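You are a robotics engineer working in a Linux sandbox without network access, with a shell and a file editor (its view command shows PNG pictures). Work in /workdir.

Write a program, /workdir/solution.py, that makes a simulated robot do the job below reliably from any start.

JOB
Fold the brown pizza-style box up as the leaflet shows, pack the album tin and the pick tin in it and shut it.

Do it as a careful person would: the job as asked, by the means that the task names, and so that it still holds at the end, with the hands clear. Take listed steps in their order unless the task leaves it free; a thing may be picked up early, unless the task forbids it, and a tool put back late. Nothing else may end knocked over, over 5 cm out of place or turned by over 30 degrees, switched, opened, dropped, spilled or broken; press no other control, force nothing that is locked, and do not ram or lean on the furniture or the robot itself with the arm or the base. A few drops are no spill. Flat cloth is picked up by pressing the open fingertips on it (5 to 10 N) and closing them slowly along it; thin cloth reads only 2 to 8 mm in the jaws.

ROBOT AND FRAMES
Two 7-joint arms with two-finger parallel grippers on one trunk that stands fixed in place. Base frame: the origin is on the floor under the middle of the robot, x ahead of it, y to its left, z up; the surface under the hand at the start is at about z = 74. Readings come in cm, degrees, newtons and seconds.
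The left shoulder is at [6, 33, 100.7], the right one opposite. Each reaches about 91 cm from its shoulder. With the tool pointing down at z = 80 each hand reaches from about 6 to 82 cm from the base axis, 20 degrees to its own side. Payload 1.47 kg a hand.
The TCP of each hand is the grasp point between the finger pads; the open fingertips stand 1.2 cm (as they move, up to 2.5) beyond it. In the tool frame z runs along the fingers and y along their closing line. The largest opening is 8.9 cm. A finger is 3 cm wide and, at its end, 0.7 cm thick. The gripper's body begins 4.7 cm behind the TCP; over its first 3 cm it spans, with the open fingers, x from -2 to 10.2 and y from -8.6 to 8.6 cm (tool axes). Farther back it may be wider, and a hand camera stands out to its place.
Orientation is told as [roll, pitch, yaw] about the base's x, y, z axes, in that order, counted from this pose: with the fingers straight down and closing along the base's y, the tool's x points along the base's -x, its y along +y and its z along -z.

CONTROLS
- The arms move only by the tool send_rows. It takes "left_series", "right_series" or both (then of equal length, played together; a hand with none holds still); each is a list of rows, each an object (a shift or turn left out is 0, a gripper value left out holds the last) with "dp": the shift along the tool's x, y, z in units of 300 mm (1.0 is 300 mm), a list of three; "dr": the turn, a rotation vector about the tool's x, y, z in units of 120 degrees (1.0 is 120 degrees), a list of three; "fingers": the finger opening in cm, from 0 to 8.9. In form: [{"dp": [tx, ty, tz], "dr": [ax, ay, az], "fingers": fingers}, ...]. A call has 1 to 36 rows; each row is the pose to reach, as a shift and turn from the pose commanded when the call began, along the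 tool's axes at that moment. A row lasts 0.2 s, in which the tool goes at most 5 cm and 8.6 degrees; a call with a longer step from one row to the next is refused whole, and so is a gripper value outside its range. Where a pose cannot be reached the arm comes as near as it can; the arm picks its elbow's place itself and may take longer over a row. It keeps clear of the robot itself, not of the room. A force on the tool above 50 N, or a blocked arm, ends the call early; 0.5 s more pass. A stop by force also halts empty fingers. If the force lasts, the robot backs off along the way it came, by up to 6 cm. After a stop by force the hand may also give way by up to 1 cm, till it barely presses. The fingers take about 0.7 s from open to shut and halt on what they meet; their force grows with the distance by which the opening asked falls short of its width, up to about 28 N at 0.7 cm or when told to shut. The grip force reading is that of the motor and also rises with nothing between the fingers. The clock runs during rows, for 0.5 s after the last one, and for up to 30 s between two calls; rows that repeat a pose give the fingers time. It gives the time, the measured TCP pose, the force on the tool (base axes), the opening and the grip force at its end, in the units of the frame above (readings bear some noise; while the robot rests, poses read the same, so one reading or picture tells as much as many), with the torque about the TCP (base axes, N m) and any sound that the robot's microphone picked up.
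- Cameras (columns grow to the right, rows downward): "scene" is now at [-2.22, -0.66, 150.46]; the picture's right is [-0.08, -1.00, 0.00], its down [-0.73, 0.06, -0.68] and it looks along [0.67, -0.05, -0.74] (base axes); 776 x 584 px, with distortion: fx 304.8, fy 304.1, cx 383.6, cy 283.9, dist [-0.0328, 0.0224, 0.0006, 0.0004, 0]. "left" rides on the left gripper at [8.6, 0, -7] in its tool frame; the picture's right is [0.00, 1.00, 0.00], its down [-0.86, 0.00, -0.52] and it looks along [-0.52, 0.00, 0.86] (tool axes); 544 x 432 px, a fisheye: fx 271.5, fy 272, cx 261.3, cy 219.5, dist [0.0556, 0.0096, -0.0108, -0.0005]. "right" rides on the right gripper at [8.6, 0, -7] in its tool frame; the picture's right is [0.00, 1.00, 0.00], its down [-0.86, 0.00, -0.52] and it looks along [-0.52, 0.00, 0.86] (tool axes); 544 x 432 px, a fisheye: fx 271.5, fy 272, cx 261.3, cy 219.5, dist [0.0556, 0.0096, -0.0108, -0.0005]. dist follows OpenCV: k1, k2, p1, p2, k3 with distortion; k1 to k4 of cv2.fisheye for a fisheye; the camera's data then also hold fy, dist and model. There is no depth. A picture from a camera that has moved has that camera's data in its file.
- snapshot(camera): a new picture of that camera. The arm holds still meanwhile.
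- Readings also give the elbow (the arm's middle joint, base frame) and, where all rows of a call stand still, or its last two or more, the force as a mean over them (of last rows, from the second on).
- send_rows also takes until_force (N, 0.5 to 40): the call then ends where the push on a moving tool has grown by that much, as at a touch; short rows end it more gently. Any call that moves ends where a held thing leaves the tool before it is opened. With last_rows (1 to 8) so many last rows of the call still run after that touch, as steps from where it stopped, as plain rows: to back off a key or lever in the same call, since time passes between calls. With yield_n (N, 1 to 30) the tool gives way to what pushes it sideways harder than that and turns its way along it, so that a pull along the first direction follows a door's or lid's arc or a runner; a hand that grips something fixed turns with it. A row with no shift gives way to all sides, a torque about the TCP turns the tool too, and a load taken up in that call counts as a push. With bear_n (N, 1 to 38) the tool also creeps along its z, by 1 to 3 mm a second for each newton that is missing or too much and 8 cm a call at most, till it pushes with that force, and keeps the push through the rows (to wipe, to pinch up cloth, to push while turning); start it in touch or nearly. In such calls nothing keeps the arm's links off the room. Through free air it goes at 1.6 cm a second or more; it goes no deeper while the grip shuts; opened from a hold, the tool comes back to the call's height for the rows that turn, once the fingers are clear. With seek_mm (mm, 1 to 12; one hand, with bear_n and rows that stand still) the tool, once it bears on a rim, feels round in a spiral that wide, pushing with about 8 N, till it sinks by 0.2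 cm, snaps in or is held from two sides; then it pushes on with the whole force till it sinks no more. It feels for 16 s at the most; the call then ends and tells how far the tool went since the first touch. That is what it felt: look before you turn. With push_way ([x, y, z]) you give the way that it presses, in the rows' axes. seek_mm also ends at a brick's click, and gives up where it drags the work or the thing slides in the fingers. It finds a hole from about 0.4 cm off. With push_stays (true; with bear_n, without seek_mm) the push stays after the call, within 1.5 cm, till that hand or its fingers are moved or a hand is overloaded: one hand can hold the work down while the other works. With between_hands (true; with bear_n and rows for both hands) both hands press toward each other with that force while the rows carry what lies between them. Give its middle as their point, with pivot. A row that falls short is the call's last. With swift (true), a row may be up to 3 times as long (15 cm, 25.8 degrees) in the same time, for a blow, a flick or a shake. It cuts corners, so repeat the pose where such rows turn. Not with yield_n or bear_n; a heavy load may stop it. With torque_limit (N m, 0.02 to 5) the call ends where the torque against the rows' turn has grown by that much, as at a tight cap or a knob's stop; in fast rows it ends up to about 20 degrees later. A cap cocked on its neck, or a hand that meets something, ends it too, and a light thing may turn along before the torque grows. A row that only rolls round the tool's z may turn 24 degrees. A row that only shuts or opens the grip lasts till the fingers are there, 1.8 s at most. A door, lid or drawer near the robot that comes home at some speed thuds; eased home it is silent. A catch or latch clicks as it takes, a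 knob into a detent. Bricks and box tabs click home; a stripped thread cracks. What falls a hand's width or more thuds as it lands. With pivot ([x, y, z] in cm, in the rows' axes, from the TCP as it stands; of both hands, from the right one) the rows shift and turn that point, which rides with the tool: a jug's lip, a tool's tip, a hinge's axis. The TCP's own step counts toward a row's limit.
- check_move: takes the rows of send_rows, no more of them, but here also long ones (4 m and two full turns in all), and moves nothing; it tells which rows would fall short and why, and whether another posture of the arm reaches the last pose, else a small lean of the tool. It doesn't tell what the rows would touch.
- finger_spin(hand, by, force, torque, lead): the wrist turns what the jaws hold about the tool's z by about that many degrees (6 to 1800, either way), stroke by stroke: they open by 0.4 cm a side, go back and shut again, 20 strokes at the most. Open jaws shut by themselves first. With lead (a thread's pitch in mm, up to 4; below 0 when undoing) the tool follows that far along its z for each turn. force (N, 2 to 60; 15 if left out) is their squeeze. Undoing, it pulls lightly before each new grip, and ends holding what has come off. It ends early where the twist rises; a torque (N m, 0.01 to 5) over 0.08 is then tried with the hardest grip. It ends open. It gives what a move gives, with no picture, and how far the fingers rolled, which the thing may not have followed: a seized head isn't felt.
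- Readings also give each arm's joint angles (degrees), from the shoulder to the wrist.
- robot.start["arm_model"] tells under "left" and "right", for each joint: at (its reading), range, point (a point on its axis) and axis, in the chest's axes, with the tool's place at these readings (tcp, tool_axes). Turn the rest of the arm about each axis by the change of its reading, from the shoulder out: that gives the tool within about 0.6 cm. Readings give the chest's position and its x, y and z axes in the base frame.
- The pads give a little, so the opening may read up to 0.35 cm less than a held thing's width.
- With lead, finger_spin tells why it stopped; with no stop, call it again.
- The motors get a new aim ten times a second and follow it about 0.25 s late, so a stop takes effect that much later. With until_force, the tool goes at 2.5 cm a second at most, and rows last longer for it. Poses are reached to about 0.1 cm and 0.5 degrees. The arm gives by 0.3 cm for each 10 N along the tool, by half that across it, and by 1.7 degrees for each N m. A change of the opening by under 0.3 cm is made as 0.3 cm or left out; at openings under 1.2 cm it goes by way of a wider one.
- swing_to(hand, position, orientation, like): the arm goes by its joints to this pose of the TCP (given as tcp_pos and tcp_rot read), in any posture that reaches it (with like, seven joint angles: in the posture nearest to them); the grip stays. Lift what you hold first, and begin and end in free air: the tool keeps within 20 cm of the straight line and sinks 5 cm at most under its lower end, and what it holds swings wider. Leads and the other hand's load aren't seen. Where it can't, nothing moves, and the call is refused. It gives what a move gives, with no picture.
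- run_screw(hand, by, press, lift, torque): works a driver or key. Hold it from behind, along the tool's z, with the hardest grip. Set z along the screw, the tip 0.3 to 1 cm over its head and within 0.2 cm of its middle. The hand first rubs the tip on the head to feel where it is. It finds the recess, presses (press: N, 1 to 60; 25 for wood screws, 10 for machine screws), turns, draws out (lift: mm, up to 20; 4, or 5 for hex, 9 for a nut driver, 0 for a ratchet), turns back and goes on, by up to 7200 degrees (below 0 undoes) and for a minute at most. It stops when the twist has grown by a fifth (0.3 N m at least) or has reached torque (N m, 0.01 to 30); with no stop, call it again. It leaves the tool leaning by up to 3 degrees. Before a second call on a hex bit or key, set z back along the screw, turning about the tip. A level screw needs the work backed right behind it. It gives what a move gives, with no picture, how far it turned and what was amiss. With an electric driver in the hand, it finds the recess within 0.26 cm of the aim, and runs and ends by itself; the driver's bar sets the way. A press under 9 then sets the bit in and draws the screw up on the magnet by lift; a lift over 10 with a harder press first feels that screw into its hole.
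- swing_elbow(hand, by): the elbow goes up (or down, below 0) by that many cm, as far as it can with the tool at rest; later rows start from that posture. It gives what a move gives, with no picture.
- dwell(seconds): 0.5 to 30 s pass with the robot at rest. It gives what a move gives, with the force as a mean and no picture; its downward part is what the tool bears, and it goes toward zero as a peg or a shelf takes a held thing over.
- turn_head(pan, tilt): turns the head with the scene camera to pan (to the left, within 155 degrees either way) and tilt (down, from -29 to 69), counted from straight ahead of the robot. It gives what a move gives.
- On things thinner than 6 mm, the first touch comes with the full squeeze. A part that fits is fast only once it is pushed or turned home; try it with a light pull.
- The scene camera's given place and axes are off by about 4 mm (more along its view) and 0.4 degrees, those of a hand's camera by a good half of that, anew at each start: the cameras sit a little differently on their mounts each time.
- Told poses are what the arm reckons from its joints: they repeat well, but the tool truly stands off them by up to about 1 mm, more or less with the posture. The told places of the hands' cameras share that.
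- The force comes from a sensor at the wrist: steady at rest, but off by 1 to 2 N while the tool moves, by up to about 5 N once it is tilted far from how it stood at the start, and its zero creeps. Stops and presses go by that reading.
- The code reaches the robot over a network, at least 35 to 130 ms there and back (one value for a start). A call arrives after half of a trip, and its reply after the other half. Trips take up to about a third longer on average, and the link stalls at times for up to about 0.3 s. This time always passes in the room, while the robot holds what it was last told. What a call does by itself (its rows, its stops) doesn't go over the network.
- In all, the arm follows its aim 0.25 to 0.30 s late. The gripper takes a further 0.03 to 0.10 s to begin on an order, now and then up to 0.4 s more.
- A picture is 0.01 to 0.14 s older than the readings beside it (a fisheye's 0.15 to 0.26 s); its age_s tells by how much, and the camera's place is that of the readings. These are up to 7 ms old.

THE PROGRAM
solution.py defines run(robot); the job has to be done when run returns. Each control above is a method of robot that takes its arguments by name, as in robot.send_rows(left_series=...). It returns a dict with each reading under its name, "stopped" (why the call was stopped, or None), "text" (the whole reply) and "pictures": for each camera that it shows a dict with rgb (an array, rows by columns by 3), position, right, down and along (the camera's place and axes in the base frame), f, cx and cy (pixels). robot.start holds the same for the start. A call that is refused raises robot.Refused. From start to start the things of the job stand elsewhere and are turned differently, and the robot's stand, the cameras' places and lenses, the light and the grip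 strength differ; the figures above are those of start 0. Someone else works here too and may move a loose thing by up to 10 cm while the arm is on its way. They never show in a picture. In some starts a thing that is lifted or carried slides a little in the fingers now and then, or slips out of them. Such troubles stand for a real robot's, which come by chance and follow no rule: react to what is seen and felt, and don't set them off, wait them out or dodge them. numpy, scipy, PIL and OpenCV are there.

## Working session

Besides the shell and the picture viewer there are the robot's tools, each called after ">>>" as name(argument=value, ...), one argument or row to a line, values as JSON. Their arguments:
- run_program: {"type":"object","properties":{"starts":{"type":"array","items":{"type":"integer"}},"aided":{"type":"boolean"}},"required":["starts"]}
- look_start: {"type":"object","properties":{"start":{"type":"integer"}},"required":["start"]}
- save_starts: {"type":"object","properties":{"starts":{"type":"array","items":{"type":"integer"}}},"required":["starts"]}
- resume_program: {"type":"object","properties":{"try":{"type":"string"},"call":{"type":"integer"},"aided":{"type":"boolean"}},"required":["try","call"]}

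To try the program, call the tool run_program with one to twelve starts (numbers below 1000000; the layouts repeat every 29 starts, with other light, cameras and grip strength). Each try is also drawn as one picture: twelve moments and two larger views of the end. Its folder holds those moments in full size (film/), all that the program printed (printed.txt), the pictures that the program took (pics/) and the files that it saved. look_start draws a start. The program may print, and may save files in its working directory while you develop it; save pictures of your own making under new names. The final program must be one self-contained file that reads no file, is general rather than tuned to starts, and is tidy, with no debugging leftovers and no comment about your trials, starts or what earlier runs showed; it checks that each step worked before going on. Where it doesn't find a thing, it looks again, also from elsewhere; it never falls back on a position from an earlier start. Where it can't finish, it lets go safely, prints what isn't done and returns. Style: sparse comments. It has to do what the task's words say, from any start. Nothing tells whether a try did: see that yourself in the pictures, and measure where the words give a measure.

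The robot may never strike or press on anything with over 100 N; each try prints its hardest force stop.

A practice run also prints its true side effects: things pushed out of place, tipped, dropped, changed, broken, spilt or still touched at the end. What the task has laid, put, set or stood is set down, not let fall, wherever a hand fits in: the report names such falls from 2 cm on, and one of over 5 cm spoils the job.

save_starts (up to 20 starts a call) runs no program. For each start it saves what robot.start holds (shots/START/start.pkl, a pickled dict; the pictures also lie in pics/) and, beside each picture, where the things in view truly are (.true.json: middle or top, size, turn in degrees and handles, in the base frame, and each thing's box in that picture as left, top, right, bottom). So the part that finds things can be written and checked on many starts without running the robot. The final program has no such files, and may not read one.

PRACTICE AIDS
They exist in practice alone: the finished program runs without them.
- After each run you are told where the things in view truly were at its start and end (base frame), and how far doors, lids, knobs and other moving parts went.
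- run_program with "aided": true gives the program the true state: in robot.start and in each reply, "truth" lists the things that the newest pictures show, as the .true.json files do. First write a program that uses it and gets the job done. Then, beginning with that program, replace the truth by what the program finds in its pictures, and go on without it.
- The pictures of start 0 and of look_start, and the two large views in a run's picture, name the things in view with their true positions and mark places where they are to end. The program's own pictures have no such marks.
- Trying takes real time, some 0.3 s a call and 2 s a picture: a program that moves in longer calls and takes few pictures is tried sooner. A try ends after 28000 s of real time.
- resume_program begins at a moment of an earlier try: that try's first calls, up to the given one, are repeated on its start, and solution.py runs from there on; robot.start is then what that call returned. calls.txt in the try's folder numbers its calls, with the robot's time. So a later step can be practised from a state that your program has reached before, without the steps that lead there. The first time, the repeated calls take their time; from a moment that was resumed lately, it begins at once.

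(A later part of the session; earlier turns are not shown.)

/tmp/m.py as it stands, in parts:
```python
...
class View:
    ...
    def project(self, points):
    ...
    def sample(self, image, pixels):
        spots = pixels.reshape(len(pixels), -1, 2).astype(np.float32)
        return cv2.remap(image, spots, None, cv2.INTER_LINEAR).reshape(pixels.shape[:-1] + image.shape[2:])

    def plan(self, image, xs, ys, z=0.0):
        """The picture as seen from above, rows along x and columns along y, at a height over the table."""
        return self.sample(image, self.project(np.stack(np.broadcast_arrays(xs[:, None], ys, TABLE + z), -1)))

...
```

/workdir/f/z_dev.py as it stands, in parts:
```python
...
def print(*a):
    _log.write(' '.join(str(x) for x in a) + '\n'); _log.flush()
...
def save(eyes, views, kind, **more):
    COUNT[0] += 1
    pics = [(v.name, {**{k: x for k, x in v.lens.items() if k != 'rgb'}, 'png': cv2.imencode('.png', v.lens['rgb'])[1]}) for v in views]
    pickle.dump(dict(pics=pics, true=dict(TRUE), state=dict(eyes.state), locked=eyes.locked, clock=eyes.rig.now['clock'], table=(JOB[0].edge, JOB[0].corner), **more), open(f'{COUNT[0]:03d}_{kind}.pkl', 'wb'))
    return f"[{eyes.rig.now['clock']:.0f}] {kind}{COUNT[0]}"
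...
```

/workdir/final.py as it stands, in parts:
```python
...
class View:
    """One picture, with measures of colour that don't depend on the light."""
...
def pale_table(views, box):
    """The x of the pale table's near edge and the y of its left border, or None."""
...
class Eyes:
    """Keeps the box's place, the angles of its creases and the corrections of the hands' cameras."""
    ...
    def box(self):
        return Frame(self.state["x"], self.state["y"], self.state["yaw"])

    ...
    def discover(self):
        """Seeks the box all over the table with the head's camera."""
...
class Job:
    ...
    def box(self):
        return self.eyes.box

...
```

View /workdir/m063b.png

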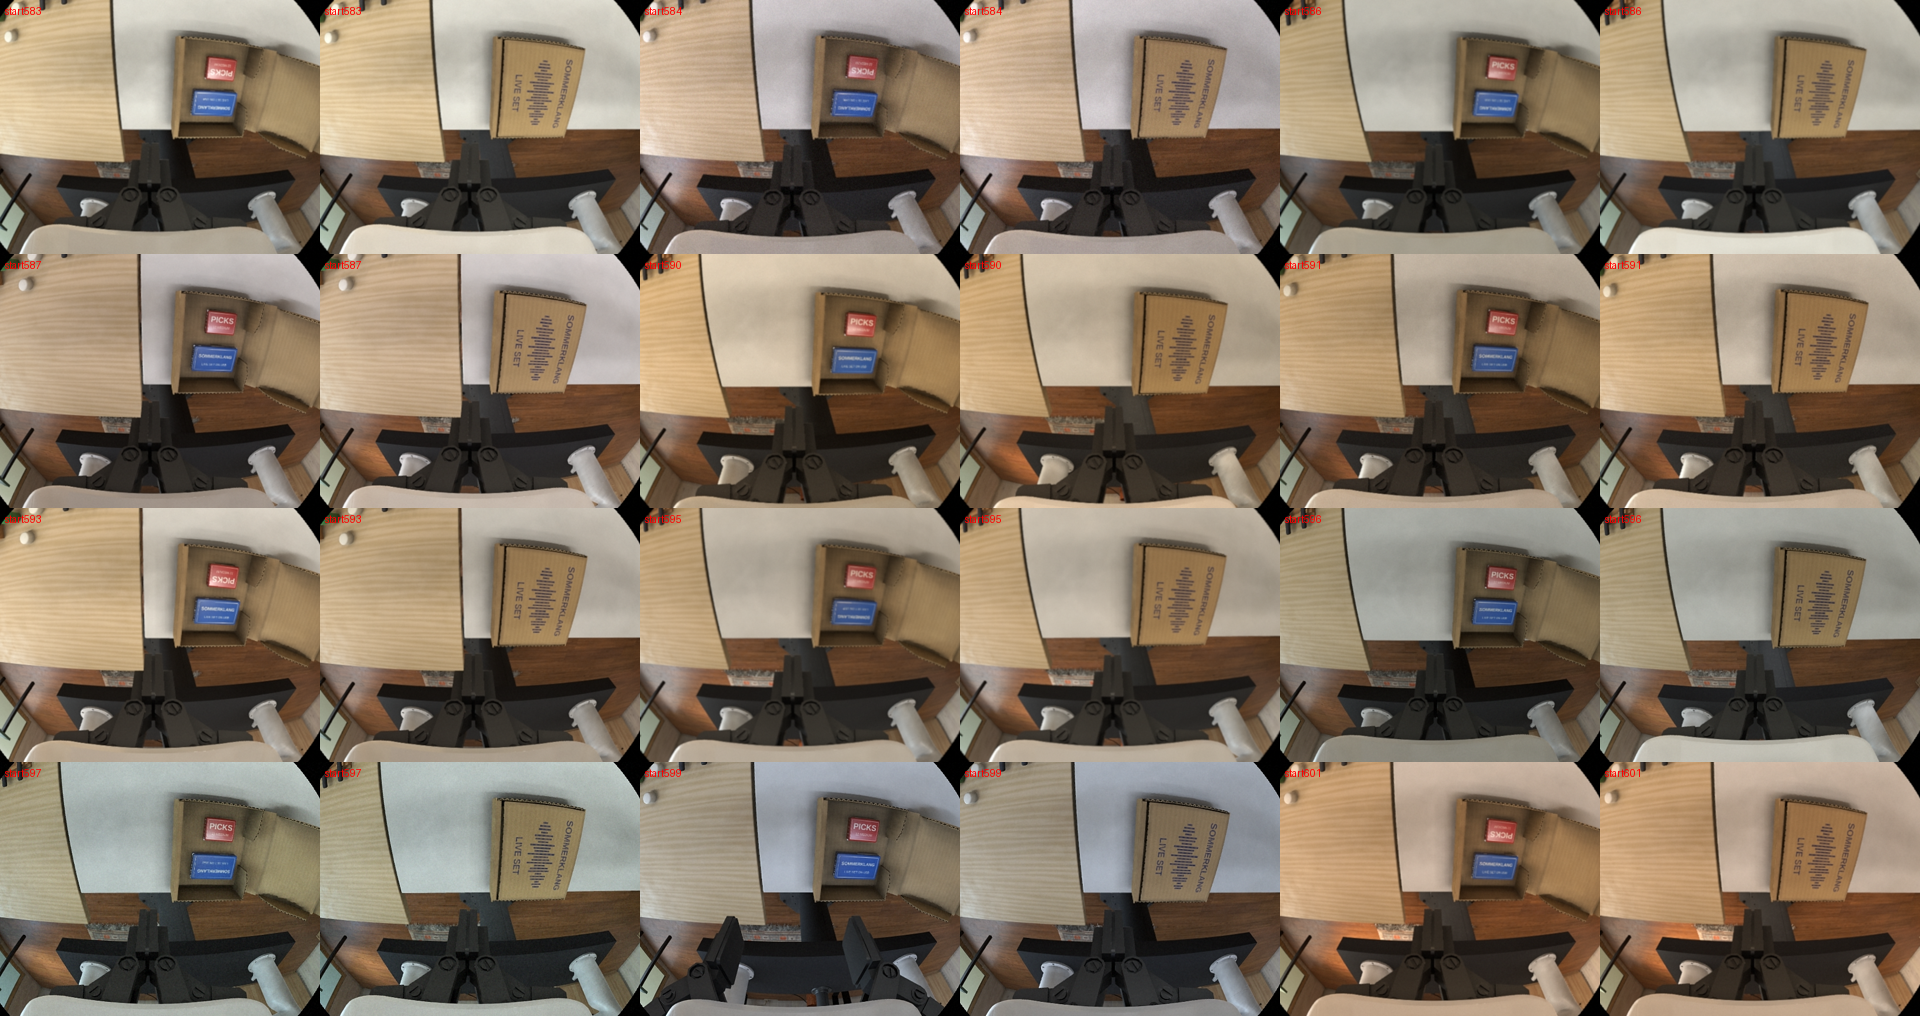

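```bash
cd /workdir; cat > cl.py <<'E'
import sys
d,a,b=sys.argv[1],int(sys.argv[2]),int(sys.argv[3])
L=[l.split() for l in open(f'runs/{d}/calls.txt')]
t0=0;out=[]
for n,t,_,name in [l[:4] for l in L]:
    t=float(t)
    if a<=int(n)<=b:
        if name=='send_rows': out.append(f'{t-t0:.1f}')
        elif name=='snapshot': out.append(f'S')
        elif name=='dwell': out.append(f'[{n}@{t:.0f}]d{t-t0:.0f}')
        else: out.append(name)
    t0=t
print(d,' '.join(out))
E
python3 cl.py 063_start586 140 260; python3 cl.py 063_start599 370 460; ls runs/063_start599/pics | grep png | sort -n | tail -12; cat mkx.py; cat f/z_dev.py
```

```text
063_start586 [140@273]d1 S 1.3 1.7 1.4 5.6 3.7 [147@289]d3 1.5 1.2 1.8 1.4 4.7 [153@301]d1 S S 3.5 4.1 [158@310]d1 S 1.3 1.6 1.1 2.7 1.7 1.4 2.1 1.6 1.5 1.6 0.9 1.2 1.6 1.6 1.0 1.6 1.3 1.1 1.4 1.6 2.0 1.4 1.5 1.5 2.1 1.8 1.1 0.9 1.0 2.1 1.0 0.9 1.0 2.0 1.2 1.4 1.1 1.4 0.9 3.5 [200@371]d1 S S 4.0 3.2 [205@380]d1 S 1.3 1.7 1.2 0.9 1.5 0.8 1.3 2.1 1.1 0.8 1.3 2.1 1.3 1.2 3.5 [222@403]d1 S S 5.6 [226@410]d1 S 1.1 1.7 1.3 3.6 [232@419]d1 S S 4.2 1.7 [237@426]d1 S 1.3 1.7 1.6 5.0 6.1 [244@447]d6 2.3 1.2 1.2 2.9 [249@456]d1 S S 3.7 3.5 [254@465]d1 S 1.1 1.2 7.3 1.5 1.2
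063_start599 2.3 [371@661]d1 S 1.7 2.5 1.8 5.1 3.1 1.1 1.4 [380@679]d1 S 1.0 4.1 [384@685]d1 S S 4.0 [388@691]d1 S 3.3 [391@695]d1 S 1.6 2.7 1.7 3.6 1.2 2.3 [399@710]d1 S 3.2 [402@714]d1 S 1.8 2.4 1.8 4.5 3.0 1.1 1.3 [411@731]d1 S 1.8 3.2 swing_to [416@739]d1 S S 4.3 3.7 [421@748]d1 S 1.1 1.6 3.9 3.9 1.8 3.5 2.1 2.2 1.3 1.6 1.1 1.1 1.0 1.1 1.5 1.4 1.3 1.4 1.0 1.1 0.9 0.8 1.1 [446@790]d4 1.7 1.6 1.3 3.5 [451@799]d1 S S
429_left.png
430_right.png
434_scene.png
437_right.png
445_right.png
448_right.png
458_right.png
463_left.png
464_right.png
468_left.png
499_left.png
500_right.png
# mkx.py state.pkl body.py : experiment with job j, rig
import sys,pickle,subprocess,glob,textwrap
subprocess.run(['python3','mk.py','0','99','2',glob.glob(sys.argv[1])[0]],check=True)
s=open('solution.py').read(); s=s[:s.rindex('def run(robot)')]
s+='''def run(robot):
    j = Job(robot); JOB.append(j); rig = j.rig
    j.eyes.state, j.eyes.locked, (j.edge, j.corner) = RESUME
    box = j.box
    try:
'''+textwrap.indent(open(sys.argv[2]).read(),'        ')+'''
    except Exception:
        print(traceback.format_exc()[-700:])
'''
compile(s,'s','exec'); open('solution.py','w').write(s)

import pickle, time, traceback
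np.set_printoptions(precision=2, suppress=True, linewidth=200)
_log = open('log.txt', 'w')
def print(*a):
    _log.write(' '.join(str(x) for x in a) + '\n'); _log.flush()
NAMES = {'right side': ('side', -1), 'left side': ('side', 1), 'right lid wing': ('wing', -1), 'left lid wing': ('wing', 1),
         'right front ear': ('ear', -1, 1), 'left front ear': ('ear', 1, 1), 'right back ear': ('ear', -1, -1), 'left back ear': ('ear', 1, -1),
         'front wall': 'front', 'wall top': 'top', 'inner wall': 'inner', 'back wall': 'back', 'lid': 'lid', 'lid flap': 'flap'}
SHORT = {k: (k if isinstance(k, str) else k[0][0] + ''.join('+' if x > 0 else '-' for x in k[1:])) for k in SHAPE.keys}
TRUE, COUNT, PICS = {}, [0], []
def read_truth(T):
    if isinstance(T, dict): T = T['things']
    T = {t['name'].replace('brown pizza-style box', '').strip(): t for t in T or []}
    got = {}
    for n, t in T.items():
        if n in NAMES: got[NAMES[n]] = t['now']
        if n in ('album tin', 'pick tin'): got[n] = (*t['centre'], t['yaw'])
    if '' in T:
        c, yaw = T['']['centre'], T['']['yaw'] + 180
        for n in ('back wall', 'lid', 'front wall', 'inner wall', 'lid flap'):
            if n in T:
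                yaw = bearing(np.array(T[n]['axis']) * (1 if n in ('front wall', 'inner wall') else -1)); break
        got.update(x=c[0], y=c[1], yaw=yaw)
    return got
_hear = Rig.hear
def hear(self, reply):
    _hear(self, reply)
    if reply.get('heard'): print(f"   [{reply.get('clock', 0):.0f}] HEARD", reply['heard'])
    if reply.get('stopped'): print(f"   [{reply.get('clock', 0):.0f}] STOP", reply['stopped'][:110])
    if reply.get('pictures') and reply.get('truth'): TRUE.update(read_truth(reply['truth']))
Rig.hear = hear
def save(eyes, views, kind, **more):
    COUNT[0] += 1
    pics = [(v.name, {**{k: x for k, x in v.lens.items() if k != 'rgb'}, 'png': cv2.imencode('.png', v.lens['rgb'])[1]}) for v in views]
    pickle.dump(dict(pics=pics, true=dict(TRUE), state=dict(eyes.state), locked=eyes.locked, clock=eyes.rig.now['clock'], table=(JOB[0].edge, JOB[0].corner), **more), open(f'{COUNT[0]:03d}_{kind}.pkl', 'wb'))
    return f"[{eyes.rig.now['clock']:.0f}] {kind}{COUNT[0]}"
def err(s):
    return np.array([wrap(s[k] - TRUE[k]) for k in ('x', 'y', 'yaw')]) if 'x' in TRUE else ''
_track, _unmoved, _take, _tin, _cal, _disc = Eyes.track, Eyes.unmoved, Eyes.take, Eyes.tin, Eyes.calibrate, Eyes.discover
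LAST_SHOWN = {}
def take(self, *c):
    PICS[:] = _take(self, *c); return list(PICS)
def track(self, views, moved=(), **k):
    before = dict(self.state); ok = _track(self, views, moved, **k); s = self.state
    ks = [k for k in SHAPE.keys[1:] if k in moved or abs(s[k] - LAST_SHOWN.get(k, 0)) > 2.5 or (k in TRUE and abs(TRUE[k] - LAST_SHOWN.get((k, 't'), 0)) > 2.5)]
    for k in ks: LAST_SHOWN[k], LAST_SHOWN[k, 't'] = s[k], TRUE.get(k, 0)
    print(save(self, views, 'look', before=before, moved=moved), f"q{self.quality:.2f} {s['x']:.1f} {s['y']:.1f} {wrap(s['yaw']):.1f}", err(s),
          ' '.join(f"{SHORT[k]}={s[k]:.0f}" + (f"({TRUE[k]:.0f})" if k in TRUE else '') for k in ks), '' if ok else 'FAILED')
    return ok
def unmoved(self, camera):
    ok = _unmoved(self, camera); tag = save(self, PICS, 'conf')
    if not ok or self.quality < 0.75: print('  ', tag, ok, f"q{self.quality:.2f}")
    return ok
def tin(self, t, camera, near, radius):
    p = _tin(self, t, camera, near, radius)
    print('  ', save(self, PICS, 'tin', tin=tuple(t), near=(*near.o[:2], near.yaw), radius=radius), t.name, camera, p and np.array([*p.o[:2], p.yaw]), np.array(TRUE.get(t.name, [])))
    return p
def calibrate(self, views):
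    _cal(self, views); print(save(self, views, 'cal'), err(self.state), *[np.array([self.state[h, k] for k in range(6)]) for h in HANDS], 'table', JOB[0].edge, JOB[0].corner)
def discover(self):
    ok = _disc(self); print(save(self, PICS, 'disc'), ok, err(self.state)); return ok
def peek(self, hand, cam=None):
    r = self.rig.now; got = {}
    if PEEK == 0: return
    if PEEK > 1:
        q = self.rig.robot.snapshot(camera=cam or hand); self.rig.hear({'heard': q.get('heard')}); got = read_truth(q.get('truth'))
    print(f"   [{r['clock']:.0f}] {hand[0]} F{r[hand + '_wrist_force']} w{r[hand + '_width']}", ' '.join(f"{SHORT[k]}={v:.0f}" for k, v in got.items() if k in SHORT and abs(v - TRUE.get(k, 0)) > 2.5))
Eyes.track, Eyes.unmoved, Eyes.take, Eyes.tin, Eyes.calibrate, Eyes.discover, Eyes.peek = track, unmoved, take, tin, calibrate, discover, peek
JOB = []
FIRST, LAST, PEEK, RESUME = 0, 99, 1, None
def run(robot):
    job = Job(robot); JOB.append(job)
    if RESUME:
        job.eyes.state, job.eyes.locked, (job.edge, job.corner) = RESUME
        job.look()
    try:
        for i, (name, step) in enumerate(job.steps()):
            if FIRST <= i <= LAST:
                print(f"[{job.rig.now['clock']:.0f}] STEP {i} {name}")
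                step()
        print('DONE')
    except Exception:
        print(traceback.format_exc()[-700:])
```

```bash
cd /workdir; python3 cl.py 063_start599 325 420; python3 - <<'E'
import glob,os
from PIL import Image, ImageDraw
P=sorted(glob.glob('/workdir/runs/063_start599/pics/*.png'),key=lambda p:int(os.path.basename(p).split('_')[0]))[-24:]
W,H=300,238
M=Image.new('RGB',(W*6,H*4))
for i,p in enumerate(P):
    im=Image.open(p).convert('RGB').resize((W,H)); ImageDraw.Draw(im).text((5,5),os.path.basename(p),fill=(255,0,0)); M.paste(im,(i%6*W,i//6*H))
M.save('/workdir/m599.png')
E
```

```text
063_start599 3.6 [326@594]d1 S 1.3 2.8 1.7 3.3 1.2 2.2 [334@608]d1 S 1.2 3.4 1.7 0.9 1.2 2.3 [342@620]d1 S 2.0 2.6 1.7 0.9 1.4 1.4 0.9 [351@632]d1 S 1.7 1.1 1.0 1.0 0.9 3.3 2.7 swing_to [361@647]d1 S S 3.9 [365@653]d1 S 4.0 [368@658]d1 S 2.3 [371@661]d1 S 1.7 2.5 1.8 5.1 3.1 1.1 1.4 [380@679]d1 S 1.0 4.1 [384@685]d1 S S 4.0 [388@691]d1 S 3.3 [391@695]d1 S 1.6 2.7 1.7 3.6 1.2 2.3 [399@710]d1 S 3.2 [402@714]d1 S 1.8 2.4 1.8 4.5 3.0 1.1 1.3 [411@731]d1 S 1.8 3.2 swing_to [416@739]d1 S S 4.3 3.7
```

View /workdir/m599.png

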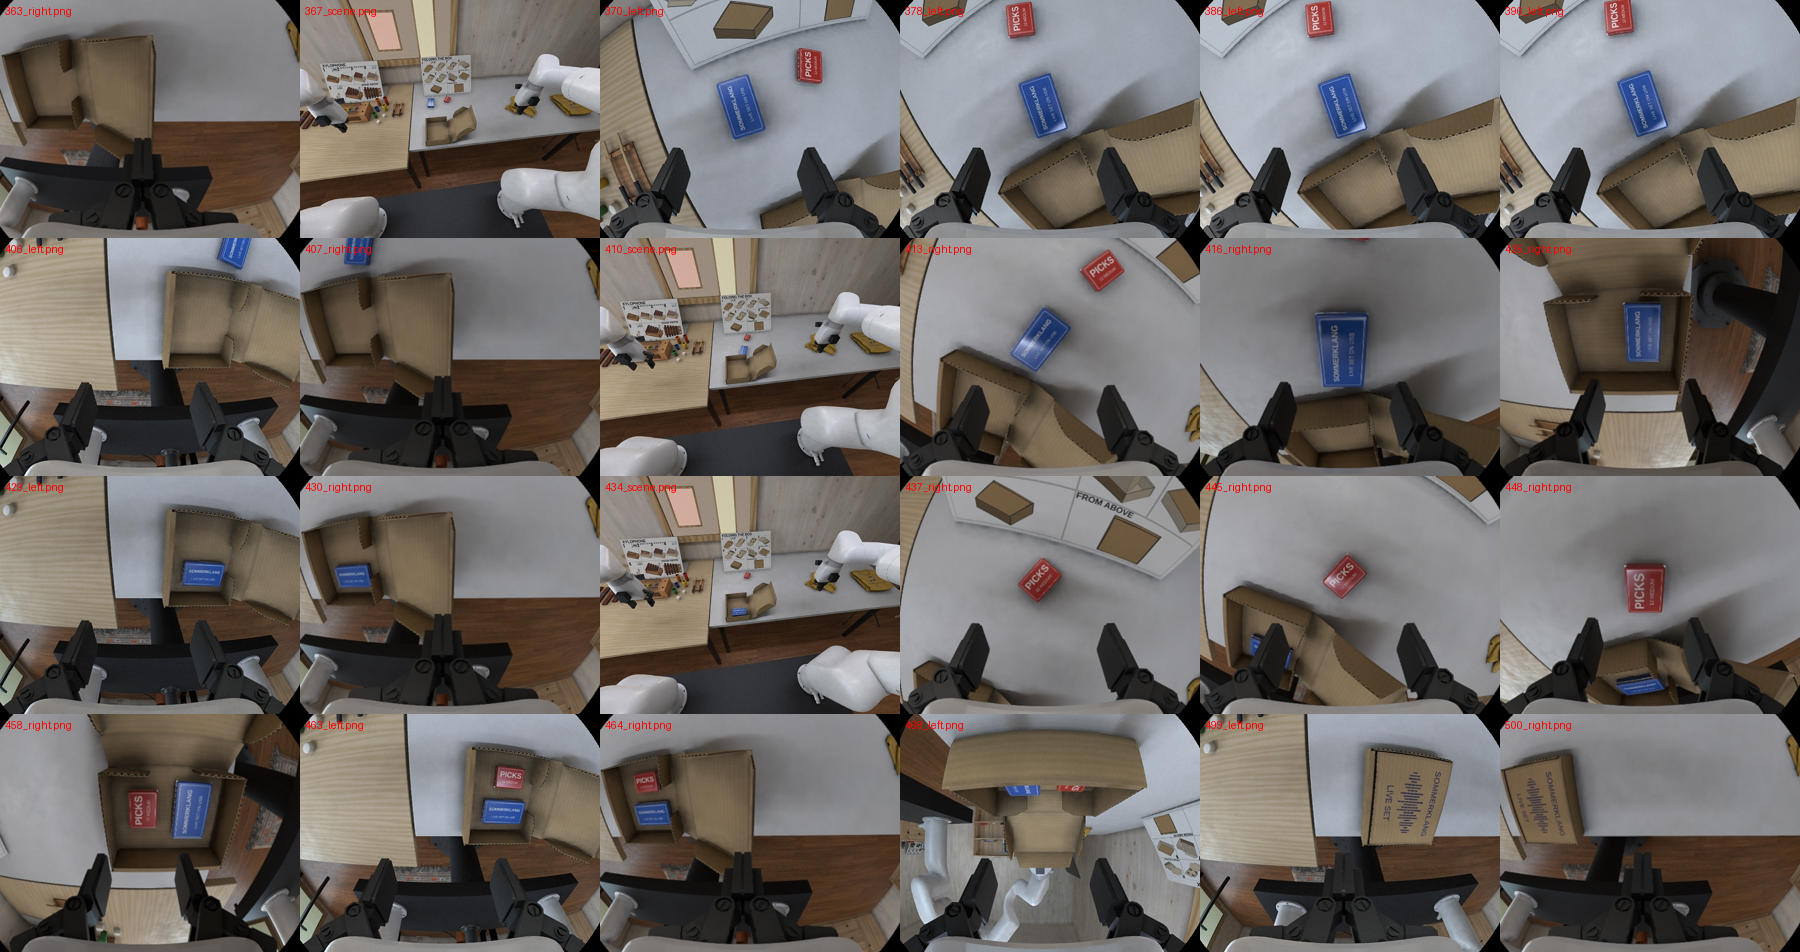

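```bash
cd /workdir; cat > probe.py <<'E'
def run(robot):
    print(robot.start["text"][:1500])
E
cp probe.py solution.py
```

```text
(no output)
```

>>> resume_program(
  try="063_start599",
  call=331,
)

```text
start 599: the program ran to its end; ended at 603 s after 0 calls; force stops 0; side effects: album tin is still touched; picture: runs/064_start599/film.png
truly, at the start (base frame, cm): brown pizza-style box middle [59.1, -11.5, 74.1], turned -164.0 degrees; album tin middle [79.4, 3.5, 74.9], turned -4.0 degrees; brown pizza-style box inside top [59.2, -11.7, 74.3], turned -164.0 degrees; pick tin middle [81.7, -10.5, 74.8], turned -26.0 degrees; brown pizza-style box right lid wing middle [54.6, -34.2, 74.1], turned to 0.0 degrees (shut 90.0, open 0.0); brown pizza-style box right back ear middle [50.7, -24.7, 74.1], turned to 0.0 degrees (shut 90.0, open 0.0); brown pizza-style box lid middle [64.8, -30.8, 74.1], turned to 0.0 degrees (shut 90.0, open 0.0); brown pizza-style box lid flap middle [67.4, -39.8, 74.1], turned to 0.0 degrees (shut 90.0, open 0.0); brown pizza-style box inner wall middle [54.6, 4.1, 74.1], turned to -0.0 degrees (shut 90.0, open 0.0); brown pizza-style box wall top middle [55.4, 1.3, 74.1], turned to -0.0 degrees (shut 90.0, open 0.0); brown pizza-style box back wall middle [62.1, -21.4, 74.1], turned to -0.0 degrees (shut 90.0, open 0.0); brown pizza-style box right front ear middle [44.9, -5.0, 74.1], turned to -0.0 degrees (shut 90.0, open 0.0); brown pizza-style box front wall middle [56.2, -1.6, 74.1], turned to -0.0 degrees (shut 90.0, open 0.0); brown pizza-style box right side middle [47.8, -14.9, 74.1], turned to -0.0 degrees (shut 90.0, open 0.0); brown pizza-style box left lid wing middle [75.2, -28.1,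 74.1], turned to 0.0 degrees (shut 90.0, open 0.0); brown pizza-style box left front ear middle [67.6, 1.6, 74.1], turned to -0.0 degrees (shut 90.0, open 0.0)
truly, at the end (base frame, cm): brown pizza-style box middle [50.5, 0.1, 74.1], turned 180.0 degrees; album tin middle [67.4, -5.8, 74.9], turned -14.0 degrees; brown pizza-style box inside top [50.5, -0.1, 74.3], turned 180.0 degrees; pick tin middle [81.7, -10.5, 74.8], turned -26.0 degrees; brown pizza-style box left side middle [59.7, 0.1, 76.8], turned to 90.0 degrees (shut 90.0, open 0.0); brown pizza-style box left back ear middle [56.7, -7.0, 76.8], turned to 95.6 degrees (shut 90.0, open 0.0); brown pizza-style box left lid wing middle [59.0, -16.4, 83.7], turned to 94.2 degrees (shut 90.0, open 0.0); brown pizza-style box left front ear middle [56.8, 7.4, 76.8], turned to 89.6 degrees (shut 90.0, open 0.0); brown pizza-style box back wall middle [50.5, -9.6, 75.8], turned to 38.2 degrees (shut 90.0, open 0.0); brown pizza-style box lid middle [50.5, -17.3, 81.9], turned to 0.1 degrees (shut 90.0, open 0.0); brown pizza-style box inner wall middle [50.6, 7.1, 76.8], turned to 89.2 degrees (shut 90.0, open 0.0); brown pizza-style box wall top middle [50.6, 7.5, 79.5], turned to 90.0 degrees (shut 90.0, open 0.0); brown pizza-style box front wall middle [50.6, 7.8, 76.8], turned to 89.5 degrees (shut 90.0, open 0.0); brown pizza-style box right back ear middle [44.3, -7.1, 76.7], turned to 91.6 degrees (shut 90.0, open 0.0); brown pizza-style box lid flap middle [50.4, -23.0, 88.5], turned to 51.4 degrees (shut 90.0, open 0.0); brown pizza-style box right side middle [41.4, 0.2, 76.8], turned to 91.2 degrees (shut 90.0, open 0.0)
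truly, parts that move: brown pizza-style box right lid wing turns from 90 (shut) to 0 (open) degrees: 0 at the start, 0 to 159.9 on the way, 93.7 at the end; brown pizza-style box right back ear turns from 90 (shut) to 0 (open) degrees: 0 at the start, -3.7 to 159.2 on the way, 91.6 at the end; brown pizza-style box lid turns from 90 (shut) to 0 (open) degrees: 0 at the start, -0.3 to 13.9 on the way, 0.1 at the end; brown pizza-style box lid flap turns from 90 (shut) to 0 (open) degrees: 0 at the start, 0 to 98.6 on the way, 51.4 at the end; brown pizza-style box inner wall turns from 90 (shut) to 0 (open) degrees: -0 at the start, -0 to 110.4 on the way, 89.2 at the end; brown pizza-style box wall top turns from 90 (shut) to 0 (open) degrees: -0 at the start, -0 to 112.8 on the way, 90 at the end; brown pizza-style box back wall turns from 90 (shut) to 0 (open) degrees: -0 at the start, -0.7 to 90.5 on the way, 38.2 at the end; brown pizza-style box right front ear turns from 90 (shut) to 0 (open) degrees: -0 at the start, -3.8 to 142.4 on the way, 89.6 at the end
clock: 603.1
left_tcp_pos: [67.86, -6.3, 78.8]
left_tcp_rot: [-0.1, 20.4, 147.8]
left_wrist_force: [1.8, 0.5, 2.9]
left_wrist_torque: [-0.02, 0.1, 0.0]
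left_width: 1.96
left_finger_force: 0.1
left_joint angles: [32.2, 51.3, 0.4, 78.0, -0.8, 30.4, 0.7]
left_elbow: [28.11, 19.09, 114.89]
right_tcp_pos: [41.97, -45.98, 99.04]
right_tcp_rot: [-0.2, -0.1, -179.9]
right_wrist_force: [0.1, -0.5, -0.1]
right_wrist_torque: [0.07, 0.0, 0.0]
right_width: 0.0
right_finger_force: 22.3
right_joint angles: [-11.1, -17.6, -7.9, 130.8, -2.5, 66.8, -17.8]
right_elbow: [2.0, -33.0, 130.2]
left joints allow a turn about the tool's z of: [200.0, -200.0]
chest position: [0.0, -0.01, 100.69]
chest axes: [[1.0, 0.0, 0.0001], [0.0, 1.0, 0.0], [-0.0001, 0.0, 1.0]]
head pan, tilt: [-7.4, 48.5]
```

```bash
cd /workdir; cp final.py solution.py; cat runs/063_start599/pics/009_scene.json | head -c 600; echo; ls runs/063_start599/pics | sort -n | head -16 | tr '\n' ' '; ls shots | wc -l; cat > tt.py <<'E'
import glob,json,os,sys,importlib
import numpy as np, cv2
S=importlib.import_module(sys.argv[1])
def load(p):
    j=json.load(open(p[:-4]+'.json')); 
    pic={k:(np.array(v) if isinstance(v,list) else v) for k,v in j.items()}
    pic['rgb']=cv2.imread(p)[...,::-1].copy()
    return pic
class R:
    now={}
if __name__=='__main__':
  for d in sorted(glob.glob('runs/06[23]_start*')):
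    P=sorted(glob.glob(d+'/pics/*.png'),key=lambda p:int(os.path.basename(p).split('_')[0]))[3:7]
    V=[S.View(os.path.basename(p)[4:-4],load(p),0) for p in P]
    e=S.Eyes(None); e.take=lambda *c:[V[0]]
    ok=e.discover()
    print(d,ok,e.box.o.round(1),np.round(S.pale_table(V[1:],e.box),1))
E
python3 tt.py final
```

```text
000_left.json 000_left.png 000_right.json 000_right.png 000_scene.json 000_scene.png 006_scene.json 006_scene.png 008_scene.json 008_scene.png 009_left.json 009_left.png 010_right.json 010_right.png 015_left.json 015_left.png 29
runs/062_start290 True [61.5 -6.5 74. ] [39.9 20. ]
runs/062_start291 True [ 65.  -13.5  74. ] [40.2  9.2]
runs/062_start292 True [ 60.  -24.5  74. ] [40.4  9. ]
runs/062_start295 True [59.5  8.5 74. ] [40.  23.6]
runs/062_start298 True [53.5 -2.  74. ] [40.1 24.8]
runs/062_start299 True [61. -2. 74.] [40.4 19.2]
runs/062_start302 True [62.   1.5 74. ] [40.1 19. ]
runs/062_start304 True [60.5 -6.5 74. ] [40.4 18.6]
runs/062_start308 True [ 63.  -25.5  74. ] [40.3  9. ]
runs/062_start310 True [57.  -8.5 74. ] [40.4 13.8]
runs/062_start315 True [48. 13. 74.] [35.3 42.8]
runs/062_start317 True [58. -9. 74.] [40. 14.]
runs/063_start583 True [61.   4.5 74. ] [40.2 18.8]
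runs/063_start584 True [ 59. -16.  74.] [40.3 19. ]
runs/063_start586 True [58.  -2.5 74. ] [40.4 28.4]
runs/063_start587 True [ 63. -21.  74.] [40.2 14.4]
runs/063_start590 True [62.  17.5 74. ] [40.3 30.2]
runs/063_start591 True [56.5 -3.  74. ] [40.4 17.6]
runs/063_start593 True [62. -9. 74.] [40.2 14.6]
runs/063_start595 True [57.  3. 74.] [40.1 29.4]
runs/063_start596 True [57.5 -4.  74. ] [40.5 28.6]
runs/063_start597 True [59.  16.5 74. ] [40.2 29.4]
runs/063_start599 True [ 59.5 -12.   74. ] [40.2 -0. ]
runs/063_start601 True [ 60.  -16.5  74. ] [40.  19.2]cat: runs/063_start599/pics/009_scene.json: No such file or directory
```

```bash
cd /workdir; cat > tt2.py <<'E'
from tt import *
d=sys.argv[2]
P=sorted(glob.glob(d+'/pics/*.png'),key=lambda p:int(os.path.basename(p).split('_')[0]))[4:7]
V=[S.View(os.path.basename(p)[4:-4],load(p),0) for p in P]
xs, ys = np.arange(22, 92, 0.2), np.arange(66, -66, -0.2)
rows=[]
for w in V:
    rgb=w.plan(w.lens['rgb'],xs,ys)
    white=w.plan(np.float32((np.abs(w.warm) < 0.18) & (w.light > -0.7)), xs, ys)
    warm=np.clip(w.plan(w.warm,xs,ys)*400+128,0,255)
    rows.append(np.hstack([rgb[::-1,:,::-1],np.repeat(white[::-1,:,None]*255,3,2),np.repeat(warm[::-1,:,None],3,2)]))
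    for y in (40,30,10,-20):
        p=w.project(np.array([[85.,y,74] ,[47,y,74]])); print(w.name,y,w.sample(w.warm,p).round(2),w.sample(w.light,p).round(2))
cv2.imwrite('tt.png',np.vstack(rows).astype(np.uint8))
E
python3 tt2.py final runs/063_start599
```

```text
scene 40 [0.06 0.36] [-0.43 -0.19]
scene 30 [0.33 0.34] [-0.23 -0.19]
scene 10 [ 0.01 -0.  ] [-0.02  0.  ]
scene -20 [0.   0.29] [-0.09 -0.46]
left 40 [0.   0.07] [ 0.  -0.1]
left 30 [0.   0.05] [ 0.   -0.11]
left 10 [ 0.   -0.26] [0.   0.11]
left -20 [0.   0.11] [ 0.   -0.32]
right 40 [0. 0.] [0. 0.]
right 30 [0. 0.] [0. 0.]
right 10 [ 0.   -0.02] [0.   0.13]
right -20 [0.   0.37] [ 0.   -0.31]
```

View /workdir/tt.png

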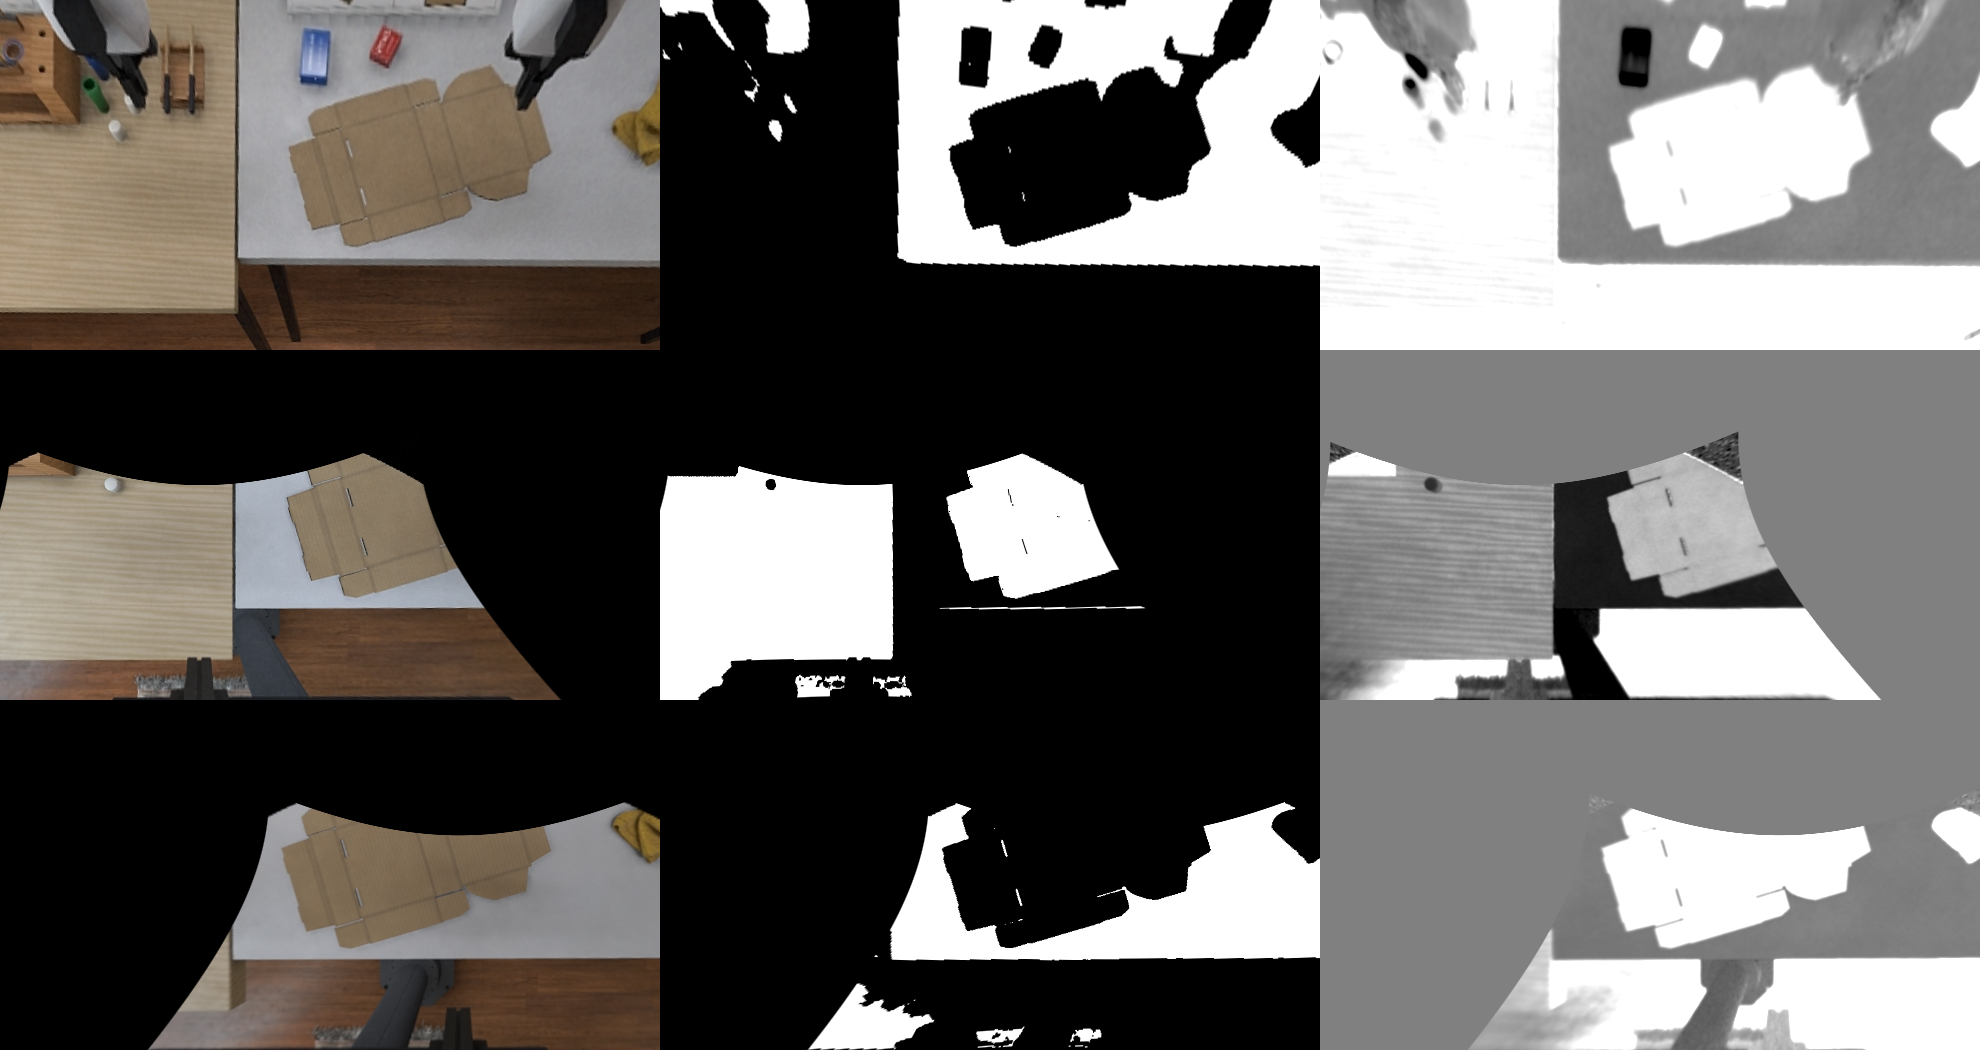

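```bash
cd /workdir; nproc; cat > wb.py <<'E'
import glob,os,pickle
import numpy as np, cv2
from multiprocessing import Pool
def one(p):
    rgb=cv2.imread(p)[...,::-1]
    soft=cv2.GaussianBlur(np.log(rgb.astype(np.float32)+6),(0,0),0.8)
    light,warm=soft[...,1],soft[...,0]-soft[...,2]
    bright=light>np.percentile(light,60)
    old=bright&(warm<0.25)&(warm>-0.15)
    r=[np.median(warm[old]) if old.any() else 0, np.median(light[old]) if old.any() else 0]
    for pc in (5,10):
        b=bright&(warm>-0.3)
        new=b&(warm<np.percentile(warm[b],pc)+0.15)
        r+=[np.median(warm[new]),np.median(light[new]),new.mean()]
    return p,r
if __name__=='__main__':
    P=sorted(glob.glob('runs/06[23]_start*/pics/*.png')+glob.glob('runs/05[89]_start*/pics/*.png')+glob.glob('shots/*/pics/*.png'))
    with Pool(4) as pool: R=pool.map(one,P,20)
    pickle.dump(R,open('wb.pkl','wb'))
    A=np.array([r for _,r in R]); print(len(A))
    for name in ('scene','left','right'):
        m=np.array([name in p for p,_ in R])
        print(name,'old',np.percentile(A[m,0],[0,1,10,50,90,99,100]).round(2),'new',np.percentile(A[m,2],[0,1,10,50,90,99,100]).round(2),'diff',np.percentile(A[m,0]-A[m,2],[0,1,10,50,90,99,100]).round(2),'light diff',np.percentile(A[m,1]-A[m,3],[0,1,50,99,100]).round(2))
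    d=A[:,0]-A[:,2]
    for i in np.argsort(-np.abs(d))[:25]: print(R[i][0],A[i].round(2))
E
python3 wb.py
```

```text
2
3178
scene old [-0.09 -0.07 -0.02  0.07  0.15  0.17  0.17] new [-0.11 -0.08 -0.03  0.06  0.14  0.17  0.17] diff [-0.    0.    0.    0.01  0.03  0.08  0.15] light diff [-0.18 -0.14 -0.02  0.01  0.02]
left old [-0.1  -0.08 -0.01  0.07  0.17  0.24  0.24] new [-0.1  -0.09 -0.03  0.06  0.17  0.25  0.26] diff [-0.04 -0.02 -0.    0.    0.03  0.18  0.28] light diff [-0.14 -0.07 -0.    0.11  0.2 ]
right old [-0.07 -0.06 -0.02  0.09  0.16  0.19  0.2 ] new [-0.07 -0.06 -0.02  0.09  0.16  0.19  0.2 ] diff [-0.03 -0.   -0.    0.    0.    0.05  0.09] light diff [-0.28 -0.1  -0.    0.03  0.19]
runs/059_start132/pics/019_left.png [ 0.19  5.16 -0.08  5.29  0.1  -0.08  5.29  0.1 ]
runs/063_start599/pics/313_left.png [ 0.18  4.99 -0.1   5.04  0.1  -0.1   5.04  0.1 ]
shots/5/pics/000_left.png [ 0.21  5.38 -0.06  5.46  0.06 -0.06  5.46  0.06]
runs/059_start132/pics/009_left.png [ 0.19  5.18 -0.08  5.27  0.14 -0.08  5.27  0.14]
runs/063_start599/pics/294_left.png [ 0.17  5.09 -0.09  5.15  0.13 -0.09  5.15  0.13]
runs/063_start599/pics/350_left.png [ 0.17  5.1  -0.09  5.17  0.13 -0.09  5.17  0.13]
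runs/063_start599/pics/331_left.png [ 0.17  5.04 -0.09  5.11  0.13 -0.09  5.11  0.13]
runs/063_start599/pics/009_left.png [ 0.16  5.12 -0.1   5.2   0.14 -0.1   5.2   0.15]
runs/063_start599/pics/354_left.png [ 0.15  5.05 -0.09  5.1   0.13 -0.09  5.1   0.13]
runs/063_start597/pics/009_left.png [ 0.19  5.26 -0.05  5.37  0.09 -0.05  5.37  0.1 ]
runs/063_start599/pics/336_left.png [ 0.15  5.05 -0.09  5.1   0.14 -0.09  5.1   0.14]
runs/062_start291/pics/010_left.png [ 0.21  5.17 -0.02  5.19  0.06 -0.02  5.19  0.06]
runs/063_start599/pics/406_left.png [ 0.11  5.13 -0.09  5.15  0.18 -0.09  5.15  0.18]
runs/059_start132/pics/371_left.png [ 0.12  5.15 -0.07  5.23  0.19 -0.07  5.23  0.19]
runs/059_start132/pics/334_left.png [ 0.12  5.08 -0.07  5.16  0.19 -0.07  5.16  0.19]
runs/059_start132/pics/352_left.png [ 0.12  5.09 -0.07  5.17  0.19 -0.07  5.17  0.19]
runs/063_start599/pics/463_left.png [ 0.08  5.09 -0.09  5.12  0.18 -0.09  5.12  0.18]
runs/063_start599/pics/429_left.png [ 0.08  5.02 -0.09  5.05  0.18 -0.09  5.05  0.18]
runs/059_start132/pics/316_left.png [ 0.1   5.12 -0.07  5.2   0.19 -0.07  5.2   0.19]
runs/062_start291/pics/360_left.png [ 0.15  5.12 -0.02  5.14  0.07 -0.02  5.14  0.07]
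runs/062_start291/pics/356_left.png [ 0.14  5.11 -0.02  5.1   0.07 -0.02  5.1   0.07]
runs/062_start291/pics/342_left.png [ 0.14  5.19 -0.02  5.2   0.08 -0.02  5.2   0.09]
runs/062_start291/pics/301_left.png [ 0.14  5.23 -0.02  5.23  0.08 -0.02  5.23  0.08]
runs/062_start291/pics/338_left.png [ 0.14  5.17 -0.02  5.16  0.08 -0.02  5.16  0.08]
runs/062_start291/pics/320_left.png [ 0.13  5.11 -0.02  5.1   0.08 -0.02  5.1   0.08]
```

```bash
cd /workdir; python3 - <<'E'
import pickle,collections,numpy as np,os
R=pickle.load(open('wb.pkl','rb'))
G=collections.defaultdict(list)
for p,r in R:
    if p.startswith('runs'): G[os.path.dirname(p),p.split('_')[-1]].append((p,r))
for col,name in ((0,'old'),(2,'new5'),(5,'new10')):
    D=[]
    for k,L in G.items():
        m=np.median([r[2] for _,r in L])
        D+=[(r[col]-m,p,r) for p,r in L]
    D.sort(key=lambda d:d[0])
    print(name,np.percentile([d[0] for d in D],[0,.3,1,5,50,95,99,99.7,100]).round(3))
    if col==2:
        for d in D[:6]+D[-8:]: print('  ',round(d[0],2),d[1],np.round(d[2],2))
E
grep -n "white" f/*.py; grep -n "def head_for" -A22 f/b_rig.py
```

```text
old [-0.068 -0.034 -0.017 -0.008  0.001  0.058  0.138  0.229  0.27 ]
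new5 [-0.089 -0.038 -0.023 -0.008  0.     0.012  0.03   0.048  0.134]
   -0.09 runs/062_start292/pics/440_left.png [ 0.05  5.22 -0.05  5.24  0.15  0.02  5.32  0.24]
   -0.08 runs/062_start298/pics/063_right.png [0.01 5.56 0.   5.56 0.06 0.   5.56 0.06]
   -0.07 runs/062_start298/pics/083_right.png [0.03 5.56 0.01 5.56 0.24 0.01 5.56 0.24]
   -0.07 runs/062_start298/pics/041_right.png [0.05 5.56 0.01 5.56 0.19 0.01 5.56 0.19]
   -0.07 runs/062_start298/pics/415_right.png [0.01 5.56 0.01 5.56 0.4  0.01 5.56 0.4 ]
   -0.05 runs/063_start597/pics/051_right.png [ 0.04  5.32 -0.    5.42  0.11  0.04  5.33  0.23]
   0.05 runs/062_start299/pics/272_right.png [0.14 4.98 0.17 4.93 0.15 0.18 4.92 0.15]
   0.05 runs/058_start129/pics/324_left.png [0.15 5.23 0.14 5.24 0.16 0.14 5.24 0.16]
   0.05 runs/062_start310/pics/041_right.png [0.06 5.39 0.03 5.35 0.2  0.03 5.35 0.2 ]
   0.05 runs/063_start591/pics/277_right.png [0.15 4.93 0.15 4.93 0.15 0.15 4.93 0.15]
   0.06 runs/063_start587/pics/052_right.png [0.11 5.22 0.1  5.21 0.22 0.1  5.21 0.22]
   0.06 runs/058_start129/pics/342_left.png [0.15 5.17 0.15 5.17 0.15 0.15 5.17 0.15]
   0.07 runs/063_start587/pics/299_right.png [0.13 4.91 0.11 4.94 0.12 0.11 4.92 0.12]
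   0.13 runs/062_start310/pics/009_left.png [0.16 5.32 0.13 5.28 0.09 0.24 5.32 0.27]
new10 [-0.079 -0.031 -0.017 -0.008  0.     0.015  0.039  0.056  0.248]
f/c_see.py:86:        white = (light > np.percentile(light, 60)) & (warm < 0.25) & (warm > -0.15)
f/c_see.py:87:        self.light, self.warm, self.red = (m - np.median(m[white]) if white.any() else m for m in (light, warm, red))
f/c_see.py:260:def border(white, seen, width):
f/c_see.py:261:    """The column at which the share of white pixels rises most, and by how much."""
f/c_see.py:262:    sums = [np.convolve(m.sum(0), np.ones(width), "valid") for m in (white * seen, seen)]
f/c_see.py:274:    white = np.array([w.plan(np.float32((np.abs(w.warm) < 0.18) & (w.light > -0.7)), xs, ys) for w in views])
f/c_see.py:275:    j, across = border(*(np.vstack(m[:, xs > 44]) for m in (white, seen)), 20)
f/c_see.py:277:    i, along = border(*(np.hstack(m[near, :400, j + 10:]).T for m in (white, seen)), 20)
88:    def head_for(self, height, **goals):
89-        """Takes the hands to their goals over the top of the box. Tells whether they got there."""
90-        tracks = {}
91-        for h, q in goals.items():
92-            a = self.aim[h]
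93-            way = [p.shifted(Z * max(0, TABLE + height - p.p[2])) for p in (a, q)] + [q]
94-            if np.linalg.norm(rotvec(a.R.T @ q.R)) > 120:
95-                way.insert(1, Pose((way[0].p + way[1].p) / 2, upright(0)))
96-            tracks[h] = self.track(h, way)
97-        if self.play(tracks):
98-            return False
99-        for h, q in goals.items():
100-            if self.miss(h, q) > 0.2:
101-                self.resync(h)
102-                self.attempt(h, q)
103-        return all(self.miss(h, q) < 0.8 for h, q in goals.items())
104-
105-    def travel(self, height=13, **goals):
106-        if not self.head_for(height, **goals):
107-            raise Trouble("a hand can't get to its place")
108-
109-    def rise(self, *hands, height=13):
110-        for h in hands:
```

```bash
cd /workdir; cp probe.py solution.py; cat > wb2.py <<'E'
import glob,os,pickle,collections
import numpy as np, cv2
from multiprocessing import Pool
VAR=[(60,5,.15),(50,3,.15),(50,3,.12),(40,3,.12),(50,5,.12),(50,2,.12)]
def one(p):
    rgb=cv2.imread(p)[...,::-1]
    soft=cv2.GaussianBlur(np.log(rgb.astype(np.float32)+6),(0,0),0.8)[::2,::2]
    light,warm=soft[...,1],soft[...,0]-soft[...,2]
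    r=[]
    for lp,pc,w in VAR:
        b=(light>np.percentile(light,lp))&(warm>-0.25)
        new=b&(warm<np.percentile(warm[b],pc)+w)
        r.append([np.median(warm[new]),np.median(light[new])])
    return p,r
if __name__=='__main__':
    R0=dict(pickle.load(open('wb.pkl','rb')))
    P=[p for p in R0 if p.startswith('runs')]
    with Pool(2) as pool: R=pool.map(one,P,20)
    G=collections.defaultdict(list)
    for p,r in R: G[os.path.dirname(p),p.split('_')[-1]].append((p,r))
    for i,v in enumerate(VAR):
        D=sorted((r[i][0]-np.median([x[0][0] for _,x in L]),p) for L in G.values() for p,r in L)
        print(v,np.percentile([d[0] for d in D],[0,.3,1,50,99,99.7,100]).round(3),'light vs old',np.percentile([r[i][1]-R0[p][1] for p,r in R],[0,1,50,99,100]).round(2),D[0][1][5:],D[-1][1][5:])
E
python3 wb2.py
```

```text
(60, 5, 0.15) [-0.089 -0.039 -0.023  0.     0.029  0.044  0.134] light vs old [-0.19 -0.08  0.    0.08  0.28] 062_start292/pics/440_left.png 062_start310/pics/009_left.png
(50, 3, 0.15) [-0.24  -0.066 -0.027  0.001  0.032  0.05   0.113] light vs old [-0.45 -0.1  -0.01  0.08  0.28] 062_start308/pics/284_right.png 062_start310/pics/009_left.png
(50, 3, 0.12) [-0.246 -0.13  -0.095 -0.001  0.015  0.022  0.031] light vs old [-0.46 -0.06 -0.    0.14  0.31] 062_start308/pics/284_right.png 062_start310/pics/009_left.png
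(40, 3, 0.12) [-0.214 -0.132 -0.074 -0.     0.016  0.025  0.064] light vs old [-0.62 -0.1  -0.01  0.13  0.42] 062_start292/pics/290_right.png 062_start310/pics/009_left.png
(50, 5, 0.12) [-0.151 -0.086 -0.036 -0.     0.017  0.026  0.129] light vs old [-0.19 -0.07 -0.    0.11  0.27] 062_start290/pics/000_left.png 062_start310/pics/009_left.png
(50, 2, 0.12) [-0.251 -0.151 -0.114 -0.001  0.014  0.02   0.029] light vs old [-0.47 -0.06  0.    0.15  0.32] 062_start308/pics/284_right.png 062_start310/pics/041_right.png
```

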